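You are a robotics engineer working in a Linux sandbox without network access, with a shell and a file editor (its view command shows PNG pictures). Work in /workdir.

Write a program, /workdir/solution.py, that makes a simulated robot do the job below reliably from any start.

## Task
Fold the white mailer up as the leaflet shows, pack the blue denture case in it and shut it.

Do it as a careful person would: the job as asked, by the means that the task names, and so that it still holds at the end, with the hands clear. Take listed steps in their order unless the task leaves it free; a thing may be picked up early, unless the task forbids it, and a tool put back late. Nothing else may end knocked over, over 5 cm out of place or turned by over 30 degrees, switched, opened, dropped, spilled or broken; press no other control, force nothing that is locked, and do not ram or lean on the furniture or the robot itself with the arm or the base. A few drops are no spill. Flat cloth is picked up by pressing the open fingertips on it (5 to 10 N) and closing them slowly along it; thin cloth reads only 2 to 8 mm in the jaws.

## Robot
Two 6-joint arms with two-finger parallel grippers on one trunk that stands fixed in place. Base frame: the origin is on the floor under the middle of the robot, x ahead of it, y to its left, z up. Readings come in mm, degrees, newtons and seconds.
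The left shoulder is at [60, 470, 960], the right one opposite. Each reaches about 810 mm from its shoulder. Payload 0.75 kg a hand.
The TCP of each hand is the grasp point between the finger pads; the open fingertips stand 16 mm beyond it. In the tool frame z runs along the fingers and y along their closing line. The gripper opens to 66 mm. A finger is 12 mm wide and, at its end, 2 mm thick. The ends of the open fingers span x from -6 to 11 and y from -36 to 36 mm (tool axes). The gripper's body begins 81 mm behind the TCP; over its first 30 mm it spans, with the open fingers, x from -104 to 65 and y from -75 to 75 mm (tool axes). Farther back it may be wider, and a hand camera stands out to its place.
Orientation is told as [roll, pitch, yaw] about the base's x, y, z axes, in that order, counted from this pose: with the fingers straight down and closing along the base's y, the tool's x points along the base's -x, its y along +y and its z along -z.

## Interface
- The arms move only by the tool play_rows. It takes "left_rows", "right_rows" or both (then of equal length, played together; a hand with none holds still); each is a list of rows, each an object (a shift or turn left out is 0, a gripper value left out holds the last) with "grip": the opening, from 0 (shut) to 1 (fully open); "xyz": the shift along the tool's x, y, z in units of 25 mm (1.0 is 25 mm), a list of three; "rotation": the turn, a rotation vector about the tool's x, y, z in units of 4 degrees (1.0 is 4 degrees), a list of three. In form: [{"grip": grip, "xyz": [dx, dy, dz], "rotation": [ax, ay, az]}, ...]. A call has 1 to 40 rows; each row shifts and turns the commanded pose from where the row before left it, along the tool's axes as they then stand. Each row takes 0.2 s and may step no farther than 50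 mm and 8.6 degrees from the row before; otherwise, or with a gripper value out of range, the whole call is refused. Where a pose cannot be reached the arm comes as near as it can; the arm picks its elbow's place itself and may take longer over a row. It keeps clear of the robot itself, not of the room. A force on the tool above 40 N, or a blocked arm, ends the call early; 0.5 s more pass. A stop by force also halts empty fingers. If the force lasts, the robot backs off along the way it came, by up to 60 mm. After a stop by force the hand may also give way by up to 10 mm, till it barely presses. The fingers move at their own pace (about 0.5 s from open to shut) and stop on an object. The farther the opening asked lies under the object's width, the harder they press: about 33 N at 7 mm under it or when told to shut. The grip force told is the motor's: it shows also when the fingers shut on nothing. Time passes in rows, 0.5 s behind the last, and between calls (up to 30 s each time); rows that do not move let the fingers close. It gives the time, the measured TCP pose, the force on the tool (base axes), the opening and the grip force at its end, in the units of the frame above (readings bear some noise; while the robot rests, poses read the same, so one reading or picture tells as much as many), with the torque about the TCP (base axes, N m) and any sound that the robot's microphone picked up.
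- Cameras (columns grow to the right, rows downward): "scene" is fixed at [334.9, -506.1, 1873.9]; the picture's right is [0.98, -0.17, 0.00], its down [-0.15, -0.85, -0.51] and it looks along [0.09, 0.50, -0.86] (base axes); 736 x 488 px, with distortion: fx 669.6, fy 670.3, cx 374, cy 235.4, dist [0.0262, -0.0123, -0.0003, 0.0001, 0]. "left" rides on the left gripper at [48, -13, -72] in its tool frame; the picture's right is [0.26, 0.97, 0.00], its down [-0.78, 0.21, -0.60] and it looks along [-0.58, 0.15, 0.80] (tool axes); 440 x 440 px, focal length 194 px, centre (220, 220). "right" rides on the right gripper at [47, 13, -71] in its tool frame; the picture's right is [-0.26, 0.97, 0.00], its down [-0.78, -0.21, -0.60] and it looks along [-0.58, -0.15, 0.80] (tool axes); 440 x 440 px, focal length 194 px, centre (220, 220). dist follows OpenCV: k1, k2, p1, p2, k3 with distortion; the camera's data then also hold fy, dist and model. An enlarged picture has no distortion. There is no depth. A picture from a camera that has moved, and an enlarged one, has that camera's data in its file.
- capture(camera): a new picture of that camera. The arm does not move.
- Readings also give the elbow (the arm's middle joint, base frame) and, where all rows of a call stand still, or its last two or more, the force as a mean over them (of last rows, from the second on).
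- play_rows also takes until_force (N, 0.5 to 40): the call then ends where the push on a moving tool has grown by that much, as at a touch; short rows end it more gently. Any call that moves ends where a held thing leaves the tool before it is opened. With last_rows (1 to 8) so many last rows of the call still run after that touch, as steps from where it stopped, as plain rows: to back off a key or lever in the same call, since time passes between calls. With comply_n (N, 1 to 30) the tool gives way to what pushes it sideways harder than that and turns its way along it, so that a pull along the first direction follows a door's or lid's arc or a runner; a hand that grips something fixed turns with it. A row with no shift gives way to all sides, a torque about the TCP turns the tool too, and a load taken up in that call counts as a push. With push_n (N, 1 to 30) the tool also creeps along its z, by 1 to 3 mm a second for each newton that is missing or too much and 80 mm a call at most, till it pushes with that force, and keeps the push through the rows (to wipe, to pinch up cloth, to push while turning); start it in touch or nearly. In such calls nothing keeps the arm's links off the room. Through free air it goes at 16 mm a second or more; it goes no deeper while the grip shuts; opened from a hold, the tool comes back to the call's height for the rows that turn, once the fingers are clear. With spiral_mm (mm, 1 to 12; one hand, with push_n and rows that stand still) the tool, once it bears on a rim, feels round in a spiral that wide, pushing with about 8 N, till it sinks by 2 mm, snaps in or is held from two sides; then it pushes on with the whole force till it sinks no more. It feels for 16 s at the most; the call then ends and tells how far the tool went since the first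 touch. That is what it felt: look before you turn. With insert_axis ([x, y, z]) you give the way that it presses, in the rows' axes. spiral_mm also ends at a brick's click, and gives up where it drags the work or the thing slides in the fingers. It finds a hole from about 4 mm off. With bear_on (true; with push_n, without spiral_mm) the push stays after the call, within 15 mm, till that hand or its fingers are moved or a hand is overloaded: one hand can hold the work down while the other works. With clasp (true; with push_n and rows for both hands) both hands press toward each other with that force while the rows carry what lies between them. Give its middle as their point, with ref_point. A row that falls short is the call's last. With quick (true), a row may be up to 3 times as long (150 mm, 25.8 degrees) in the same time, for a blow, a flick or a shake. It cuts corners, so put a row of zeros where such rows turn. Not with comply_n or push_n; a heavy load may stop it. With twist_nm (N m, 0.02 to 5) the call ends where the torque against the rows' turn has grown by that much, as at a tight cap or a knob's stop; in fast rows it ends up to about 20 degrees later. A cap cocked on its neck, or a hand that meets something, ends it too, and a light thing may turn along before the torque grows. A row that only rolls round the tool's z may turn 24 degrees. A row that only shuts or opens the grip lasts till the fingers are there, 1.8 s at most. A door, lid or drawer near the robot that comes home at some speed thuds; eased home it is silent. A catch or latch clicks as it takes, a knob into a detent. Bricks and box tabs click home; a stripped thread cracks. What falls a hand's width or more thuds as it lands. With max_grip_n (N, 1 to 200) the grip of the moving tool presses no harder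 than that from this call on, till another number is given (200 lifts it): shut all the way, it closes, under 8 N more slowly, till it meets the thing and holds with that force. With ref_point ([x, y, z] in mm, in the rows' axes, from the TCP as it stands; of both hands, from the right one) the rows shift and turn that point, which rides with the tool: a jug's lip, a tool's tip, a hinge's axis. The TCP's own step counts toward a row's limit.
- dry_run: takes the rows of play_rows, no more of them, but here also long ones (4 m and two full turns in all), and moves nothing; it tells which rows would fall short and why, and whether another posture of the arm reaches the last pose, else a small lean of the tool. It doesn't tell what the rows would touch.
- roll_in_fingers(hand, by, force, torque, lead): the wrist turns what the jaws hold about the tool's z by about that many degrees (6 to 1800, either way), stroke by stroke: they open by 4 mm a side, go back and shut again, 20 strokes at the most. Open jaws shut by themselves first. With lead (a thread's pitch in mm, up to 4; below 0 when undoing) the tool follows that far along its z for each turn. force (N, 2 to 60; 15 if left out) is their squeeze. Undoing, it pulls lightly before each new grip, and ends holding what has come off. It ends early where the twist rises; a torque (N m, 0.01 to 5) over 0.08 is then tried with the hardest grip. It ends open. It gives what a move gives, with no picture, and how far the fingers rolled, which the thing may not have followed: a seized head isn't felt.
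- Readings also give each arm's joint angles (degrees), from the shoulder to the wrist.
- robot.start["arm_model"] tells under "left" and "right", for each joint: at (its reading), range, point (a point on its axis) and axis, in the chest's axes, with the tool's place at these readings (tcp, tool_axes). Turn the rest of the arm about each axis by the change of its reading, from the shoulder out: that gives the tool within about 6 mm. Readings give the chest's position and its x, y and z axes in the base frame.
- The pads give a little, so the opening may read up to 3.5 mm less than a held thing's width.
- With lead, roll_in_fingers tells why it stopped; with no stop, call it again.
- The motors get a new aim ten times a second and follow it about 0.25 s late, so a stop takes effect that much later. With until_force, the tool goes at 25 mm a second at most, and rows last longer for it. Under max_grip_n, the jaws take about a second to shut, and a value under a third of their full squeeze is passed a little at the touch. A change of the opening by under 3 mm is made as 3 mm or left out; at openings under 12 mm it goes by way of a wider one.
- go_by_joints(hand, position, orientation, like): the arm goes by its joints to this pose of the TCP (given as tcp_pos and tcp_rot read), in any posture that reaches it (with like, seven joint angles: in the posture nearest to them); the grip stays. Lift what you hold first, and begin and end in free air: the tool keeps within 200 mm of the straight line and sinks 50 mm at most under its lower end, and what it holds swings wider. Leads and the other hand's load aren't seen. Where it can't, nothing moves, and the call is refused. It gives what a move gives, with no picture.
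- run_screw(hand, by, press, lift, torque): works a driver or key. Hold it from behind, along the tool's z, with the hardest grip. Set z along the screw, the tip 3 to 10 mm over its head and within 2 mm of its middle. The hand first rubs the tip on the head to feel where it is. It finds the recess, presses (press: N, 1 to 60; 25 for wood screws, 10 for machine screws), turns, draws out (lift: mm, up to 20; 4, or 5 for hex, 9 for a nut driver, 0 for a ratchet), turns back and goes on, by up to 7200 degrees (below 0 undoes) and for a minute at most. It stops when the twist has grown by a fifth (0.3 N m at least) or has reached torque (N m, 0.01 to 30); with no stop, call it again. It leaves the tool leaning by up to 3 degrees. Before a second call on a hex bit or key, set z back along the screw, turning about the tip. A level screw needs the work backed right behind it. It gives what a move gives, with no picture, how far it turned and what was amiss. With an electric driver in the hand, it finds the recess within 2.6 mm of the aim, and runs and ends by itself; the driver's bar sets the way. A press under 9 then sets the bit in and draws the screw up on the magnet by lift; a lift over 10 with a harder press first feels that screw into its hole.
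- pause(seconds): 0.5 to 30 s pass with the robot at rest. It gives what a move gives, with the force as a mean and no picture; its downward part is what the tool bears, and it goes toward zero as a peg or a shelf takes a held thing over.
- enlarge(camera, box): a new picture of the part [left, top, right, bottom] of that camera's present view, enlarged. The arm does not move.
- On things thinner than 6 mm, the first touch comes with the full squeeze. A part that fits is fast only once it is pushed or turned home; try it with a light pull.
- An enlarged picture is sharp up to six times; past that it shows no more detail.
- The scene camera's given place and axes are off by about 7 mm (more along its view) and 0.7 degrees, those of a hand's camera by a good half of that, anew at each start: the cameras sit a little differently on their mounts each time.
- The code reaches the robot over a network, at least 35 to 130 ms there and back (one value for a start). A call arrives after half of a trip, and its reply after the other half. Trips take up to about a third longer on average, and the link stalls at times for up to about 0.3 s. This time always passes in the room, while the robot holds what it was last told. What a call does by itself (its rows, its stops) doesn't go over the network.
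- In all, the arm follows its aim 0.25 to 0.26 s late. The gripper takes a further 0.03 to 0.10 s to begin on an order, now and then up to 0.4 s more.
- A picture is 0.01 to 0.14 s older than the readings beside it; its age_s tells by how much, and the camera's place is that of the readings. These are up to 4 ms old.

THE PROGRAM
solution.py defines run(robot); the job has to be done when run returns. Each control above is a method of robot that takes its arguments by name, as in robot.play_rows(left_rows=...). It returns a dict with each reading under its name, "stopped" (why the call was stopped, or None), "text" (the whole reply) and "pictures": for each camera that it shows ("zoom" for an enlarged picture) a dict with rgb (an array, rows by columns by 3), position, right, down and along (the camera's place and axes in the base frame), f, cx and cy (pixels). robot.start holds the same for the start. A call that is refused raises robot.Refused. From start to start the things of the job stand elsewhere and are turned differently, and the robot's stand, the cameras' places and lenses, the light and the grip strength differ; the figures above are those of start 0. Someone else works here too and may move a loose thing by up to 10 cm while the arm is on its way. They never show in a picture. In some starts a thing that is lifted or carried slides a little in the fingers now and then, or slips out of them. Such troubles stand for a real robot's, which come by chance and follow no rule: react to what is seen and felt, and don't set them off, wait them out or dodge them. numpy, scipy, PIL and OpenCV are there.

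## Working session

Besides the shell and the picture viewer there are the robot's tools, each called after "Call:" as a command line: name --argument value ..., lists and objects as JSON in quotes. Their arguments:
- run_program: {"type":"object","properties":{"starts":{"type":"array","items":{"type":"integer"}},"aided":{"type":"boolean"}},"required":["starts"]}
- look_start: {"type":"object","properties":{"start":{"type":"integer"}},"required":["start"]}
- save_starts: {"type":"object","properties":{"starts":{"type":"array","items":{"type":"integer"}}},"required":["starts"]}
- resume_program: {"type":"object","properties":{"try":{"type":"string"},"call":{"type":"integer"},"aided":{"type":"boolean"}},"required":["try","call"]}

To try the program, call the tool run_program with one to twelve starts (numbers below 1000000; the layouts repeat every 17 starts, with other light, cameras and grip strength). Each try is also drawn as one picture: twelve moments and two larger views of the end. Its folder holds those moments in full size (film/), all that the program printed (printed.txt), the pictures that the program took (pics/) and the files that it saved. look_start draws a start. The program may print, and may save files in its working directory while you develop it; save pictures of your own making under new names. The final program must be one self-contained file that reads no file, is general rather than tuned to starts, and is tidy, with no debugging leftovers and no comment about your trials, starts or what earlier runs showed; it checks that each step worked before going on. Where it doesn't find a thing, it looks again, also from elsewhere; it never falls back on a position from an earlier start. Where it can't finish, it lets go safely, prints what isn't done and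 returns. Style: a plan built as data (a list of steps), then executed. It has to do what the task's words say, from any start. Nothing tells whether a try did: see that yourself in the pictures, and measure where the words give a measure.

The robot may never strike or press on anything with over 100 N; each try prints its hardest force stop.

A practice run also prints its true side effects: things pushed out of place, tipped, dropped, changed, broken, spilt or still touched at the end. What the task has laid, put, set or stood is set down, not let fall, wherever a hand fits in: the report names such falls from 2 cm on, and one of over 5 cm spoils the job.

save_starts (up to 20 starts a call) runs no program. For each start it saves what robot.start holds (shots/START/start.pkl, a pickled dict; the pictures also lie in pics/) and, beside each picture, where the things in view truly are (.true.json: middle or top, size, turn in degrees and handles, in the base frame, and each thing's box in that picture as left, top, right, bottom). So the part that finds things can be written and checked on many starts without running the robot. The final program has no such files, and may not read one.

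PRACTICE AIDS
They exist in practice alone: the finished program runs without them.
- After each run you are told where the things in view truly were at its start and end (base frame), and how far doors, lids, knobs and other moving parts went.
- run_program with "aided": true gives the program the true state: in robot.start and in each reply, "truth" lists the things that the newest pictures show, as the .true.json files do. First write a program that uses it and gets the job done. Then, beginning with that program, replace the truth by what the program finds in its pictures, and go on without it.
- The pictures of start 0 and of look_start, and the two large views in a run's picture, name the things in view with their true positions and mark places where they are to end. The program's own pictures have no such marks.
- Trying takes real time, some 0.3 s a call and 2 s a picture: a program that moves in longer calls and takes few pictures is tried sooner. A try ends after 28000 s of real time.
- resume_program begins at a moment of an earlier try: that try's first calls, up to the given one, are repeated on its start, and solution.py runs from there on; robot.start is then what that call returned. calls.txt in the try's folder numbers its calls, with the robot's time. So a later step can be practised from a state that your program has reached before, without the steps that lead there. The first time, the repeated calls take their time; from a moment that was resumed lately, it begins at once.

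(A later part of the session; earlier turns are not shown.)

```bash
cd /workdir && cat mk.sh && wc -l src/*.py dev/har.py && cat dev/pp.sh && dev/pp.sh 056 15 16 | cut -c1-220 | head -150
```

```text
#!/bin/bash
# mk.sh "python settings" [RUN STEP]
cat src/[a-y]*.py dev/har.py > solution.py
echo "$1" >> solution.py
if [ -n "$2" ]; then python3 - "$2" "$3" <<'P'
import sys,pickle,base64,glob
d=glob.glob('runs/'+sys.argv[1]+'*')[0]; n,b=pickle.load(open(d+'/log.pkl','rb'))['snaps'][int(sys.argv[2])]
open('solution.py','a').write(f"RESUME=({sys.argv[2]},{base64.b64encode(b)!r})\n"); print('resume',d,'call',n,len(b))
P
fi
python3 -m py_compile solution.py && rm -rf __pycache__
   254 src/a_geom.py
   102 src/b_model.py
   225 src/c_arm.py
   251 src/d_eye.py
   208 src/e_ashape.py
   177 src/e_cal.py
   144 src/f_room.py
   211 src/g_job.py
   476 src/h_steps.py
   197 src/i_plan.py
   100 dev/har.py
  2345 total
#!/bin/bash
# pp.sh RUN firststep laststep : compact log
d=$(ls -d runs/$1* | head -1)
sed -n "/==== $2 /,/==== $(( ${3:-$2} + 1 )) /p" $d/printed.txt | grep -v -E "^ *$|settle<| enla | capt |rest[^=]*$|travel[^=]*$|approach[^=]*$" | sed -E 's/ [0-9]+s (play|paus) / /; s/  +/ /g; s/\[ /[/g; s/\. / /g; s/\.\]/]/g; s/ w0//g' | ( [ -n "$4" ] && sed -E "s/ $4:e\[[^]]*\] F\[[^]]*\]( w[0-9]+)?//" || cat ) | cut -c1-200
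==== 15 pack the case at call 491
[500] press<slide_case r:e[-0.8 -3.2 -1.3] F[2 -7 12] w38 C=(635,-128,754,-30,0)
[501] follow<slide_case r:e[0.5 -4.4 -0.9] F[-3 6 7] w38 C=(621,-141,754,-31,0)
[502] follow<slide_case r:e[0.4 -4.6 -0.9] F[-1 -2 8] w38 
[503] withdraw<unpress r:e[-1.7 -1.5 -1.7] F[-2 5 -1] w38 C=(622,-141,754,-31,0)
 track err [0.4 -0.5] 0.7 {} q0.45 0.5
[510] pack_case r:e[-3.7 -2.4 -0.7] F[0 1 2] w66 
[514] pack_case r:e[-1.7 1.2 4 ] F[2 -7 2] w66 
[515] pack_case r:e[-2.4 2.2 4.7] F[2 -8 1] w55 C=(622,-141,754,-30,0)
[516] pack_case r:e[-2.1 0.1 1 ] F[0 0 -2] w55 C=(619,-141,851,-30,1)
[517] travel<pack_case r:e[27.7 127.3 62.4] F[-3 5 -1] w55 C=(473,-68,913,138,50)
[518] travel<pack_case r:e[-2.9 2.4 3.1] F[0 1 2] w55 C=(337,-70,849,-77,1)
 track err [0.3 -0.6] 0.7 {} q0.38 0.6
[520] pack_case r:e[-2.6 -0.1 5.2] F[6 -4 1] w55 C=(392,54,788,-77,24)
[524] set_case_down<pack_case r:e[-2.8 -0.6 4.8] F[5 -5 4] w55 M=(399,54,742,-78,0) C=(399,56,758,-77,1)
[525] set_case_down<pack_case r:e[-1.2 -1.2 4.6] F[4 -3 1] w66 M=(399,54,741,-78,0) C=(398,55,757,-78,0)
[526] withdraw<pack_case r:e[-0.7 1.3 0.1] F[-6 4 -1] w66 
 track err [0.7 -0.4] 1.0 {} q0.45 0.6
[532] locate_case<is_packed 
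==== 16 turn the case along the box at call 534
 track err [0.7 -0.4] 1.0 {} q0.46 0.6
[538] locate_case<is_packed 
 track err [0.7 -0.5] 1.0 {} q0.45 0.6
[547] lean<turn_case l:e[-1 -1.1 0.3] F[1 1 5] w54 C=(398,55,757,-77,0)
[548] lean<turn_case l:e[-1.7 -1.4 -0.1] F[-2 0 10] w54 lt=94 li=85 ri=85 M=(399,54,741,-77,0) C=(398,56,757,-78,0)
[549] lean<turn_case l:e[-1.7 -1.4 -0.4] F[-3 -0 13] w54 rt=94 C=(398,56,757,-77,0)
[550] follow<turn_case l:e[-2 1.3 -0 ] F[-1 0 11] w54 C=(398,57,757,-74,0)
[551] follow<turn_case l:e[-1.7 4.6 -0.1] F[-4 1 14] w54 C=(396,57,757,-70,0)
[552] follow<turn_case l:e[1.9 -2.9 0.3] F[-3 2 13] w54 M=(393,49,741,-76,0) C=(385,49,757,-66,0)
[553] follow<turn_case l:e[-0.3 0.3 -0.2] F[-5 2 14] w54 
[554] follow<turn_case l:e[-2.9 4.8 0 ] F[-9 1 16] w54 C=(385,48,757,-66,0)
[555] follow<turn_case l:e[-1.6 2.7 -0.1] F[-10 1 15] w54 
[556] follow<turn_case l:e[-1.4 2.6 -0.2] F[-9 1 16] w53 
[557] withdraw<leave_case l:e[1.8 -0.3 0.8] F[6 2 -2] w54 
 track err [0.3 -0.9] 0.4 {} q0.46 0.6
[562] locate_case<is_packed 
 track err [0.3 -1 ] 0.4 {} q0.45 0.6
[570] lean<turn_case l:e[-1 -0.3 -0.2] F[0 0 7] w54 
[571] lean<turn_case l:e[-1 -0.2 0 ] F[1 0 10] w54 
[572] lean<turn_case l:e[-1.3 0.2 0 ] F[2 1 12] w54 C=(385,49,757,-65,0)
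[573] follow<turn_case l:e[-4.4 1.5 -0.1] F[-3 1 12] w54 C=(385,53,757,-59,0)
[574] follow<turn_case l:e[-2.5 4.9 0.1] F[-4 2 12] w54 C=(386,52,757,-57,0)
[575] follow<turn_case l:e[0.7 -0.6 0 ] F[-3 3 14] w54 M=(387,44,741,-72,0) C=(381,45,757,-48,0)
[576] follow<turn_case l:e[-0.7 1 -0.5] F[-5 3 14] w54 C=(380,44,757,-47,0)
[577] follow<turn_case l:e[3.4 -6.5 -0.7] F[-5 0 14] w54 M=(381,34,741,-65,0) C=(373,33,757,-40,0)
[578] follow<turn_case l:e[1.8 -5.1 -0.2] F[-4 -0 15] w54 
[579] follow<turn_case l:e[1.7 -5.3 -0.5] F[-6 -1 15] w54 
[580] withdraw<leave_case l:e[-0.3 2.8 1.5] F[5 1 -0] w54 C=(374,35,757,-41,0)
 track err [0.1 -1.1] 0.8 {} q0.43 2.1
[587] locate_case<is_packed 
 track err [0.1 -1 ] 0.7 {} q0.43 0.6
[596] lean<turn_case l:e[0.1 -0.7 0.5] F[0 0 5] w54 
[597] lean<turn_case l:e[-0.2 -0.8 0.1] F[1 1 10] w54 
[598] lean<turn_case l:e[-0.3 -1 0.1] F[1 1 13] w54 C=(373,35,757,-41,0)
[599] follow<turn_case l:e[0 0.5 0.2] F[-0 4 11] w54 M=(380,34,741,-65,0) C=(373,35,757,-40,1)
[600] follow<turn_case l:e[-1.6 1.9 -0.1] F[-2 3 12] w54 M=(380,33,741,-64,0) C=(372,35,757,-37,0)
[601] follow<turn_case l:e[-2.2 1.3 -0.1] F[-6 3 13] w54 back=90 C=(371,35,757,-36,0)
[602] follow<turn_case l:e[0.3 -1.6 0.1] F[-3 2 12] w54 C=(373,32,757,-30,0)
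[603] follow<turn_case l:e[1.9 -4.9 -0.1] F[-5 1 13] w54 M=(377,27,741,-61,0) C=(370,25,757,-27,0)
[604] follow<turn_case l:e[0.4 -3 -0.2] F[-8 1 14] w54 
[605] follow<turn_case l:e[0.2 -3.1 -0.5] F[1 1 15] w54 
[606] withdraw<leave_case l:e[2.3 -0.3 2.4] F[6 -0 -1] w54 
 track err [-0.2 -0.8] 0.6 {} q0.43 0.6
12@332 13@396 14@449 15@491x2 16@534x3 FAILED turn the case along the box: it did not hold | calls 610 t 1032 cpu 22 |
```

```bash
cd /workdir && cat src/h_steps.py
```

```text
# ---------------------------------------------------------------- sliding things into place

def dragging(tools, force):
    """Way points that press down and lean against the friction of what is slid along."""
    return [Way(b, force * (0.3 * unit(b[:3, 3] - a[:3, 3] + 1e-6) - UP), pace=99.0) for a, b in zip(tools, tools[1:])]


def slide_blank(bench, goal):
    """One stroke of both hands toward a goal."""
    start = bench.box
    end, hands = bench.room.blank_stroke(start, bench.room.blank_route(start, goal)[1])
    poses = between(start, end, int(max(1, np.max(np.divide(gap(start, end), (10, 3))))))
    tools = {hand: [touching(place(at, (*spot, CARD)), axes) for at in poses] for hand, (spot, axes) in hands.items()}
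    for hand in HANDS:
        bench.press(hand, tools[hand][0], 6)
    bench.rig.follow_together({hand: dragging(tools[hand], 6) for hand in HANDS}, 3, 3)
    bench.box = end
    for hand in HANDS:
        bench.unpress(hand)


def confirm_case(bench, hand):
    case = bench.case
    if not bench.see_case(bench.eyes.hand_view(hand)):
        raise Failure("the case is not where it was")
    turned = wrap(2 * (bearing(bench.case[:, 0]) - bearing(case[:, 0]))) / 2
    bench.case = level(*bench.case[:3, 3], bearing(case[:, 0]) + turned)
    if gap(case, bench.case)[0] > 8 or abs(turned) > 12:
        raise Failure("the case has been moved")


def slide_case(bench, goal, tall=None):
    start = bench.case
    _, (first, *_), hand = bench.room.case_stroke(start, goal, tall)
    bench.press(hand, first, 8, 38.0, lambda: confirm_case(bench, hand))
    poses = between(start, goal, int(max(2, np.max(np.divide(gap(start, goal), (8, 4))))))
    bench.rig.follow(hand, dragging([at @ inverse(start) @ first for at in poses], 8), 3)
    bench.unpress(hand)


def clear_case(bench):
    slide_case(bench, bench.room.case_parking(bench.case, bench.box))


# ---------------------------------------------------------------- the front and back walls

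def fold_front(bench):
    """The wall overhangs the bench's edge: one finger comes up under it and bends it well past upright."""
    bench.press("left", bench.resting((-26, 14, CARD), (-40, 34, 0)), 20)
    spot, low, high = (35, -90), (128, 53, 100), (127, 53, 104)
    ways = bench.arc("front", spot, ["front"], [Key((0,), low, 36), Key((15,), low, 36, 3), Key((140,), high, 36, 4)], -1)
    bench.approach("right", ways[0].tool, [(30, -40, 90), (20, -35, -3), (0, 0, -6)], 36, fingertip(-1, 36))
    bench.expect({"front": 80})
    bench.rig.follow("right", ways, 3, 4)
    bench.wait(14)
    bench.rig.move("right", *bench.arc("front", spot, ["front"], [Key((140,), high, 36), Key((78,), high, 36)], -1))
    bench.withdraw("right", [(5, -20, 8), (20, -30, 80)])
    bench.unpress("left")


def raise_back(bench):
    """The blank is tipped by its front wall, so that a finger gets under the lid and lifts it."""
    bench.grip("right", bench.on_front_wall(24, bench.angles["front"], -5, 1))
    bench.look()
    spot, low, high = (-56, 152), (-24, 60, -92), (-42, 60, -30)
    ways = bench.arc("lid", spot, ["back"], [Key((7,), low, 60), Key((15,), low, 60, 0.5), Key((86,), high, 60, 1.5)], 1)
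    under, out = bench.at((*spot, 5), attitude(*low), fingertip(1, 60)), -turn_z(low[0])[:, 0]
    stops = [bench.shifted(under, offset) for offset in (100 * out + (0, 0, 70), 75 * out + (0, 0, 3))]
    tips = [bench.tipped((-1, 0, 0), np.array([0.0, 251.0, 0.0]), degrees) for degrees in (0, 5, 10, 15)]
    bench.carry("right", tips[1:], 0.6)
    bench.travel("left", stops[0], 60, fingertip(1, 60))
    bench.busy.add("left")
    bench.rig.move("left", Way(stops[1]))
    bench.rig.settle("left")
    bench.rig.move("left", Way(under, pace=12.0))
    bench.carry("right", tips[2::-1], 0.6)
    bench.ungrip("right", rest=False)
    bench.press("right", bench.resting((45, -2, CARD), (120, 23, 120)), 20)
    bench.expect({"back": 47})
    bench.bent.add("lid")
    bench.rig.follow("left", ways, 3, 4)
    bench.wait(10)
    bench.rig.move("left", *bench.arc("lid", spot, ["back"], [Key((86,), high, 60), Key((40,), part_way(low, high, 0.4), 60)], 1))
    away = bench.backward(bench.rig.arms["left"].aimed)
    bench.withdraw("left", [75 * away, 90 * away + (0, 0, 40)])
    bench.unpress("right")


def fold_back(bench):
    bench.press("right", bench.resting((165, 20, CARD), (128, 38, 0)), 22)
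    spot, low, high = (-48, 158), (-41, 67, -14), (-43, 45, -18)
    first = min(bench.angles["back"] - 3, 55)
    ways = bench.arc("lid", spot, ["back"], [Key((first,), low), Key((60,), low, 0, 1.5), Key((145,), high, 0, 2)])
    away = bench.backward(ways[0].tool)
    bench.approach("left", ways[0].tool, [110 * away + (-20, 0, 60), 90 * away + (0, 8, -6), (0, 8, -6)], 0)
    bench.expect({"back": 81})
    bench.rig.follow("left", ways, 3, 4)
    bench.wait(14)
    bench.rig.move("left", *bench.arc("lid", spot, ["back"], [Key((145,), high), Key((76,), part_way(low, high, 0.2))]))
    bench.withdraw("left", [(-20, 15, 0), (-110, 30, 70)])
    bench.unpress("right")


def hold_front(bench, hand):
    side = SIDE[hand]
    bench.grip(hand, bench.on_front_wall(30 * side, bench.angles["front"], -15 * side, side))


def carry_to_work(bench):
    hold_front(bench, "right")
    bench.look()
    work = bench.room.work
    bench.carry("right", [raised(at, 1.5) for at in between(bench.box, work, 5)] + [work])
    bench.ungrip("right")


# ---------------------------------------------------------------- the ears and the side walls

EARS = {  # the spot pushed, three attitudes on the way, and the offsets for coming and for going
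    "back": ((111, 76), ((195, 45, 28), (180, 50, 40), (172, 56, 55)), ((60, 15, 90), (30, 8, 15), (0, 4, 0)), (70, -10, 90)),
    "front": ((109, -80), ((172, 40, 180), (180, 40, 180), (186, 40, 180)), ((30, -15, 70), (0, -4, 0)), (40, -10, 70)),
}


def fold_ear(bench, hand, wall):
    ear = f"{hand} {wall} ear"
    spot, attitudes, coming, going = EARS[wall]
    spot, (a, b, c) = sided(spot, hand), (sided_attitude(angles, hand) for angles in attitudes)
    ways = bench.arc(ear, spot, [ear], [Key((-4,), a), Key((12,), a, 0, 1), Key((85,), b, 0, 1.5), Key((152,), c, 0, 2)])
    bench.approach(hand, ways[0].tool, [sided(offset, hand) for offset in coming], 0)
    bench.expect({ear: 90, "back": bench.angles["back"]})
    bench.rig.follow(hand, ways, 2, 4)
    bench.wait(8)
    bench.rig.move(hand, *bench.arc(ear, spot, [ear], [Key((152,), c), Key((85,), b), Key((76,), b)]))
    bench.withdraw(hand, [sided((20, 0, 15), hand), sided(going, hand)])


def fold_ears(bench, hand):
    hold_front(bench, OTHER[hand])
    bench.bear(OTHER[hand], 10)
    for wall in EARS:
        if not ear_in(bench, hand, wall):
            bench.look()
            fold_ear(bench, hand, wall)
    bench.ungrip(OTHER[hand])


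def ear_in(bench, hand, wall):
    return bench.angles[f"{hand} {wall} ear"] > 72


def nudge_back(bench, hand):
    """The back wall has crept outward; pushed upright again, it brings its ears down to the floor."""
    angles = sided_attitude((220, 50, 60), hand)
    ways = bench.arc(hand + " wing", sided((92, 142), hand), ["back"], [Key((58,), angles), Key((93,), angles, 0, 0.5)])
    bench.approach(hand, ways[0].tool, [sided((60, -10, 50), hand), sided((30, 0, 15), hand), (0, 0, 0)], 0)
    bench.rig.move(hand, *ways)
    bench.expect({"back": 82})
    bench.withdraw(hand, [(0, 20, 0), sided((50, 15, 20), hand)], rest=False)


ROLLING = ((182, 46, 13), (187, 36, -59), (147, 24, -118), (137, 22, -138), (121, 18, -149), (100, 15, -170))


def rolling_ways(bench, hand):
    """One finger raises the side wall and rolls it over the ears, while the other opens to straddle it."""
    a, b, c, d, e, f = (sided_attitude(angles, hand) for angles in ROLLING)
    keys = [Key((17, 6, 6), a, 0, 0.3), Key((88, 10, 8), b, 0, 0.7, -10), Key((90, 20, 10), part_way(b, c, 0.4), 0, 1.4, -14),
            Key((90, 55, 12), c, 66, 2.0, -16), Key((90, 92, 14), d, 66, 3.0, -16), Key((90, 90, 26), d, 66, 1.5, -6),
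            Key((90, 90, 45), e, 62, 1.5, -2), Key((90, 90, 72), f, 38, 1.5, 2), Key((90, 88, 77), f, 36, 1.5, 10)]
    creases = side_creases(hand)
    return bench.arc(creases[2], sided((171, -5), hand), creases, keys, -SIDE[hand])


def gathering_ways(bench, hand):
    """For a rolled wall that has sprung out: one finger pushes it upright, and the other comes down on its inner part."""
    wide, e, f = (sided_attitude(angles, hand) for angles in ((146, 32, -122), *ROLLING[4:]))
    outer = hand + " outer"
    keys = [Key((bench.angles[outer] - 9,), wide, 66, 0, 10), Key((90,), wide, 66, 1.5, 6), Key((90,), part_way(wide, e, 0.5), 50, 1),
            Key((90,), e, 46, 0.5, -8), Key((90,), f, 36, 0, -23)]
    return bench.arc(outer, sided((114, -5), hand), [outer], keys, SIDE[hand])


def get_under_side(bench, hand):
    """The mailer is tipped by its front wall, so that a finger gets under the flat side wall."""
    side, holder = SIDE[hand], OTHER[hand]
    first = rolling_ways(bench, hand)[0].tool
    stops = [bench.shifted(first, sided(offset, hand)) for offset in ((60, 5, 50), (45, 5, -2), (-3, 0, -2))]
    tips = [bench.tipped((-0.7, -side, 0), sided((-FLOOR_X, FLOOR_Y, 0), hand), degrees) for degrees in (0, 5, 10, 16)]
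    bench.carry(holder, tips[1:])
    bench.travel(hand, stops[0], 0, fingertip(-side, 0))
    bench.busy.add(hand)
    bench.rig.move(hand, Way(stops[1]), Way(stops[2], pace=15.0))
    bench.rig.settle(hand)
    bench.carry(holder, tips[2::-1])
    bench.bear(holder, 15)
    if bench.angles[hand + " outer"] < 15:
        bench.angles.update(zip(side_creases(hand), (15, 7, 6)))
    bench.look()


def pinch_side(bench, hand):
    """The fingers that straddle the rolled wall pinch it upright, which leads its tab over the floor to the slot.
    Then they rock inward, so that the inner finger draws the tab down into it."""
    rig, arm, side = bench.rig, bench.rig.arms[hand], SIDE[hand]
    tool = inverse(bench.box) @ arm.aimed

    def pinch(lean, height):
        return bench.at((74.5 * side, place(tool, TIP)[1], height), turn((0, -side, 0), lean) @ tool[:3, :3])

    for height in (14, 10):
        rig.move(hand, Way(pinch(-3, height), opening=36), Way(pinch(-3, height), opening=0), *[Way(pinch(-3, height))] * 4)
        if arm.width < 12.5:
            break
    for lean in (-3, 1, 5, 8, 10):
        if not has_clicked(bench, hand):
            rig.move(hand, *[Way(pinch(lean, height), -13 * UP)] * 2)
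    last = arm.aimed
    rig.move(hand, *[Way(last, -4 * UP)] * 2, Way(last, -4 * UP, opening=30), Way(last), Way(pinch(0, height + 3)))
    bench.withdraw(hand, [70 * bench.backward(tool)])


def has_clicked(bench, hand):
    return bench.rig.clicks > bench.clicks_before[hand]


def roll_side(bench, hand):
    holder, bench.clicks_before[hand] = OTHER[hand], bench.rig.clicks
    bench.pressed.discard(hand)
    if bench.angles["back"] < 80:
        bench.bear(holder, 10)
        nudge_back(bench, hand)
        bench.bear(holder, 0)
    if bench.angles[hand + " top"] + bench.angles[hand + " inner"] < 60:
        get_under_side(bench, hand)
        ways = rolling_ways(bench, hand)
    else:
        bench.bear(holder, 15)
        bench.look()
        ways = gathering_ways(bench, hand)
        away = bench.backward(ways[0].tool)
        bench.approach(hand, ways[0].tool, [90 * away, 5 * away], 66, fingertip(SIDE[hand], 66))
    bench.expect({**dict(zip(side_creases(hand), LOCKED)), "back": 89})
    bench.rig.follow(hand, ways, 3, 3)
    pinch_side(bench, hand)
    bench.look()


def fold_side(bench, hand):
    side, holder = SIDE[hand], OTHER[hand]
    bench.grip(holder, bench.on_front_wall(-40 * side, bench.angles["front"], 21 * side, -side, 35))
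    bench.angles["front"] = 89
    bench.rig.move(holder, Way(bench.on_front_wall(-40 * side, 89, 21 * side, -side, 35)))
    if not is_locked(bench.angles, hand):
        roll_side(bench, hand)
    if is_locked(bench.angles, hand):
        press_top(bench, hand)
        leave_top(bench, hand)
    bench.ungrip(holder)


def press_top(bench, hand):
    """Lay the shut fingers across a side wall's top and press on it, harder and harder until its tab has clicked home."""
    rig, side, axes = bench.rig, SIDE[hand], attitude(*sided_attitude((172, 50, 0), hand))
    edges = (finger_edges(0, 0, np.arange(0, 40, 0.5)) - TIP) @ axes.T + (62 * side, -16, 0)
    top = bench.at((62 * side, -16, 56.3 - edges[np.abs(side * edges[:, 0] - 75) < 5, 2].min()), axes)
    bench.approach(hand, top, [sided((20, 0, 50), hand), (0, 0, 8)], 0)
    push = bench.box[:3, :3] @ (-0.2 * side, 0, -1)
    extra = rig.lean(hand, top, 17 * push)
    for force in (21, 25, 29):
        if not has_clicked(bench, hand):
            rig.move(hand, *[Way(top, force * push + extra)] * 3)
    bench.pressed.add(hand)


def leave_top(bench, hand):
    bench.withdraw(hand, [(0, 0, 0), (0, 0, 10), sided((30, 0, 50), hand)])


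# ---------------------------------------------------------------- the tuck, the case and the wings

def on_tuck(bench, lid, tuck):
    frame, sway = bench.frame("tuck", lid=lid, tuck=tuck), np.radians(60)
    axes = aim(frame[:3, :3] @ (-np.sin(sway), -np.cos(sway), 0), -frame[:3, 2])
    return Way(bench.at(place(frame, (42, TUCK_Y + 23, CARD / 2)), axes), pace=12.0)


def fold_tuck(bench):
    press_top(bench, "right")
    leave_top(bench, "right")
    bench.look()
    press_top(bench, "left")
    bench.look()
    start = bench.angles["lid"], bench.angles["tuck"]
    bench.grip("right", on_tuck(bench, *start).tool, 40, 30)
    bench.expect({"tuck": 66})
    bench.angles["lid"] = -10
    bench.rig.follow("right", [on_tuck(bench, *part_way(start, (-29, 120), t)) for t in np.linspace(0, 1, 15)], 3, 4)
    bench.wait(8)
    bench.rig.move("right", *(on_tuck(bench, *part_way((-29, 120), (-14, 68), t)) for t in np.linspace(0, 1, 7)))
    bench.ungrip("right", 30, 60)
    leave_top(bench, "left")


CASE_GRIP = pose(attitude(90, 25, 180), (0, 0, 13) - attitude(90, 25, 180) @ TIP)
INTO_BOX = ((110, -90, 95), (0, -70, 85), (0, -18, 55), (0, -5, 30))


def case_grip(bench, case, tall):
    """The right hand's pose for taking the case just as it is to set it down; None if it cannot."""
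    over = bench.shifted(bench.box @ level(0, 3, CARD, 0) @ CASE_GRIP, INTO_BOX[0])
    options = []
    for flip in (0, 180):
        pick = slid(case, (0, 0, flip)) @ CASE_GRIP
        low, high, end = (easy_posture("right", tool) for tool in (pick, raised(pick, 100), over))
        if low is not None and high is not None and end is not None and np.abs(low - high).max() < 60:
            postures = [low, *np.linspace(high, end, 9)]
            least = min(min(room("right", q, bench.room.height + 20), hand_gap(forward("right", q), tall) - 12) for q in postures)
            options += [(0.1 * abs(high[5] - end[5]) - 5 * min(least, 12), pick)] * bool(least > 2)
    return min(options, key=lambda o: o[0])[1] if options else None


def fetch_case(bench):
    """Slide the case to the nearest place from which it can be packed."""
    room_, tall = bench.room, box_points(bench.box, bench.angles)
    free = np.minimum(room_.free, clearance(room_.chart, blank_cover(room_.chart, [bench.box], ["floor", "back"])))
    places = sorted(((effort + 6 * room_.crowding(free, [bench.case, at], CASE_RING, 10), at)
                     for at, spare, effort in room_.case_places(bench.case, free)
                     if spare > 15 and np.linalg.norm((at[:3, 3] - SHOULDER["right"])[:2]) < 665), key=lambda p: p[0])
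    for _, at in places:
        if (all(case_grip(bench, slid(at, error), tall) is not None
                for error in ((0, 0, 0), (6, 6, 6), (-6, -6, -6), (6, -6, 6), (-6, 6, -6)))
                and room_.case_stroke(bench.case, at, tall)[0] > 2):
            return slide_case(bench, at, tall)
    raise Failure("the case cannot be brought within reach")


def pack_case(bench):
    rig, case = bench.rig, bench.case
    pick = case_grip(bench, case, box_points(bench.box, bench.angles))
    if pick is None:
        return fetch_case(bench)
    bench.travel("right", raised(pick, 100), 66)
    confirm_case(bench, "right")
    pick = bench.case @ inverse(case) @ pick
    bench.busy.add("right")
    rig.move("right", Way(raised(pick, 30)))
    rig.settle("right")
    rig.move("right", Way(pick, pace=10.0))
    rig.move("right", Way(pick, opening=0), *[Way(pick)] * 5, max_grip_n=15)
    bench.taken_from = pick
    check_hold(bench)
    rig.move("right", Way(raised(pick, 100)))
    bench.travel("right", bench.shifted(bench.box @ level(0, 3, CARD, 0) @ CASE_GRIP, INTO_BOX[0]))
    bench.look()
    check_hold(bench)
    put = bench.box @ level(0, 3, CARD, 0) @ CASE_GRIP
    rig.move("right", *(Way(bench.shifted(put, offset)) for offset in INTO_BOX[1:]))
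    set_case_down(bench, put)
    bench.withdraw("right", [(0, -12, 45), (0, -60, 70)])


def check_hold(bench):
    if abs(bench.rig.arms["right"].width - CASE_WIDTH) > 6:
        bench.taken_from = None
        raise Failure("the case is not in the fingers")


def set_case_down(bench, tool):
    bench.rig.settle("right")
    bench.rig.move("right", Way(raised(tool, 1), pace=8.0), Way(tool))
    bench.taken_from = None
    bench.rig.move("right", Way(tool, opening=66), Way(tool), Way(tool), max_grip_n=200)


def put_case_back(bench):
    tool = bench.rig.arms["right"].aimed
    bench.rig.move("right", Way(raised(tool, max(0.0, bench.box[2, 3] + 110 - tool[2, 3]))))
    bench.travel("right", raised(bench.taken_from, 100))
    bench.rig.move("right", Way(raised(bench.taken_from, 30)))
    set_case_down(bench, bench.taken_from)


def hold_case(bench, hand, heading=102, opening=24, force=20):
    top = bench.resting(sided((4, -6, CARD + CASE_HEIGHT), hand), sided_attitude((heading, 27, 180), hand), opening)
    bench.approach(hand, top, [sided((50, -70, 65), hand), sided((10, -25, 50), hand), (0, 0, 8)], opening)
    bench.rig.lean(hand, top, -force * UP)


def leave_case(bench, hand):
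    bench.withdraw(hand, [(0, 0, 0), (0, 0, 10), sided((10, -25, 45), hand), sided((50, -70, 60), hand)])


def turn_case(bench):
    """Two fingertips twist the case round in the box, so that it lies along it, clear of the tuck."""
    case = inverse(bench.box) @ bench.case
    turned = (90 - bearing(case[:, 0])) % 180
    goal = level(0, 3.5, CARD, bearing(case[:, 0]) + turned)
    first = bench.resting(case[:3, 3] + CASE_HEIGHT * UP, (85 - turned / 2, 24, 180), 54)
    bench.approach("left", first, [(-50, -70, 65), (-10, -25, 50), (0, 0, 8)], 54)
    bench.rig.lean("left", first, -10 * UP)
    tools = [bench.box @ at @ inverse(bench.case) @ first for at in between(case, goal, 15)]
    bench.rig.follow("left", [Way(tool, -10 * UP) for tool in tools], 3)
    leave_case(bench, "left")


def fold_wing(bench, hand):
    hold_case(bench, OTHER[hand])
    bench.look()
    wing, spot = hand + " wing", sided((102, 152), hand)
    a, b, c = (sided_attitude(angles, hand) for angles in ((185, 50, 47), (172, 50, 21), (163, 52, 35)))
    keys = [Key((-6, bench.angles["lid"]), a), Key((15, 0), a, 0, 1.5), Key((50, 2), part_way(a, b, 0.5), 0, 2),
            Key((90, -4), b, 0, 2), Key((146, -18), c, 0, 1.5)]
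    ways = bench.arc(wing, spot, [wing, "lid"], keys)
    bench.approach(hand, ways[0].tool, [sided((70, 10, 40), hand), sided((40, 8, 15), hand), (0, 5, 0)], 0)
    bench.expect({wing: 86})
    bench.rig.follow(hand, ways)
    bench.wait(8)
    bench.rig.move(hand, *bench.arc(wing, spot, [wing, "lid"], [Key((146, -18), c), Key((90, -14), b), Key((76, -14), b)]))
    bench.withdraw(hand, [sided((20, 0, 15), hand), sided((70, -10, 50), hand)])
    leave_case(bench, OTHER[hand])


# ---------------------------------------------------------------- shutting the lid

def cupping(lean):
    """The left hand's attitude over the lid: swayed to the left, and leaning toward the back."""
    axes = turn((1, 0, 0), lean) @ attitude(0, 20, 0)
    heading, tilt = bearing(axes[:, 2]), np.degrees(np.arccos(-axes[2, 2]))
    return heading, tilt, bearing((attitude(heading, tilt, 0).T @ axes)[:, 0])


def cup(bench, x, key):
    """The front fingertip lies on the tuck and the rear one just off the lid; gives the way point and the lean."""
    (lid, tuck), (radius, clear) = key.angles, key.attitude
    frame = bench.frame("lid", lid=lid)
    front = place(bench.frame("tuck", lid=lid, tuck=tuck), (x, TUCK_Y + radius, 0))
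    across = -clear - place(inverse(frame), front)[2]
    chord = across * frame[:3, 2] - np.sqrt(max(key.opening ** 2 - across ** 2, 0)) * frame[:3, 1]
    lean = max(4, np.degrees(np.arctan2(chord[2], chord[1]))) if lid > 5 else 5
    tool = bench.at(front + (0, 0, 2), attitude(*cupping(lean)), fingertip(-1, key.opening))
    return Way(tool, -key.force * bench.box[:3, :3] @ frame[:3, 1], 12.0, key.opening), lean


def hold_side(bench):
    axes = attitude(180, 37, 180)
    ends = (finger_edges(0, 30, np.zeros(1)) - TIP) @ axes.T
    top = bench.at((80, -22, 55) - ends[ends[:, 2] < ends[:, 2].min() + 0.01].mean(0), axes)
    bench.approach("right", top, [(50, -10, 40), (0, 0, 8)], 30)
    bench.rig.lean("right", top, bench.box[:3, :3] @ (-4, 0, -15))


def shut_lid(bench):
    """The open fingers cup the tuck and lead it in behind the front wall; then one presses the lid down."""
    hold_side(bench)
    bench.look()
    rig, x, lid, tuck = bench.rig, -12, bench.angles["lid"], bench.angles["tuck"]
    keys = [Key((lid, tuck - 8), (30, 5), 36), Key((0, tuck + 10), (30, 5), 36, 1)] + [
        Key(angles, spots, 36, 2) for angles, spots in (((12, 110), (30, 5)), ((30, 117), (30, 4)), ((45, 119), (30, 2)),
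                                                        ((62, 118), (29, 1)), ((69, 112), (25, 0)), ((77, 100), (17, -1)))]
    ways, leans = zip(*(cup(bench, x, key) for key in between_keys(keys)))
    bench.approach("left", ways[0].tool, [(0, -30, 30), (0, 0, 5)], 36, fingertip(-1, 36))
    bench.expect({"lid": 90, "tuck": 90, "left wing": 90, "right wing": 90})
    rig.follow("left", ways)
    spot = x, place(inverse(bench.box @ bench.frame("lid", lid=77)) @ ways[-1].tool, fingertip(1, 36))[1]
    rig.arms["left"].point = fingertip(1, 66)
    keys = [Key((angle,), cupping(leans[-1] - less), opening, 2)
            for angle, less, opening in ((78, 0, 36), (78, 3, 46), (78, 6, 56), (79, 8, 66))] + [Key((91,), cupping(6), 66, 4)]
    ways = [bench.touch("lid", spot, {"lid": key.angles[0]}, key, 1) for key in between_keys(keys, 4)]
    rig.follow("left", ways, 2, 8)
    for force in (10, 18):
        rig.move("left", *[Way(ways[-1].tool, -force * UP)] * 3)
    bench.withdraw("left", [(0, 0, 0), (0, 0, 8), (0, 0, 38), (0, -30, 118)])
    bench.withdraw("right", [(0, 0, 0), (3, 0, 10), (50, -10, 40)])
```

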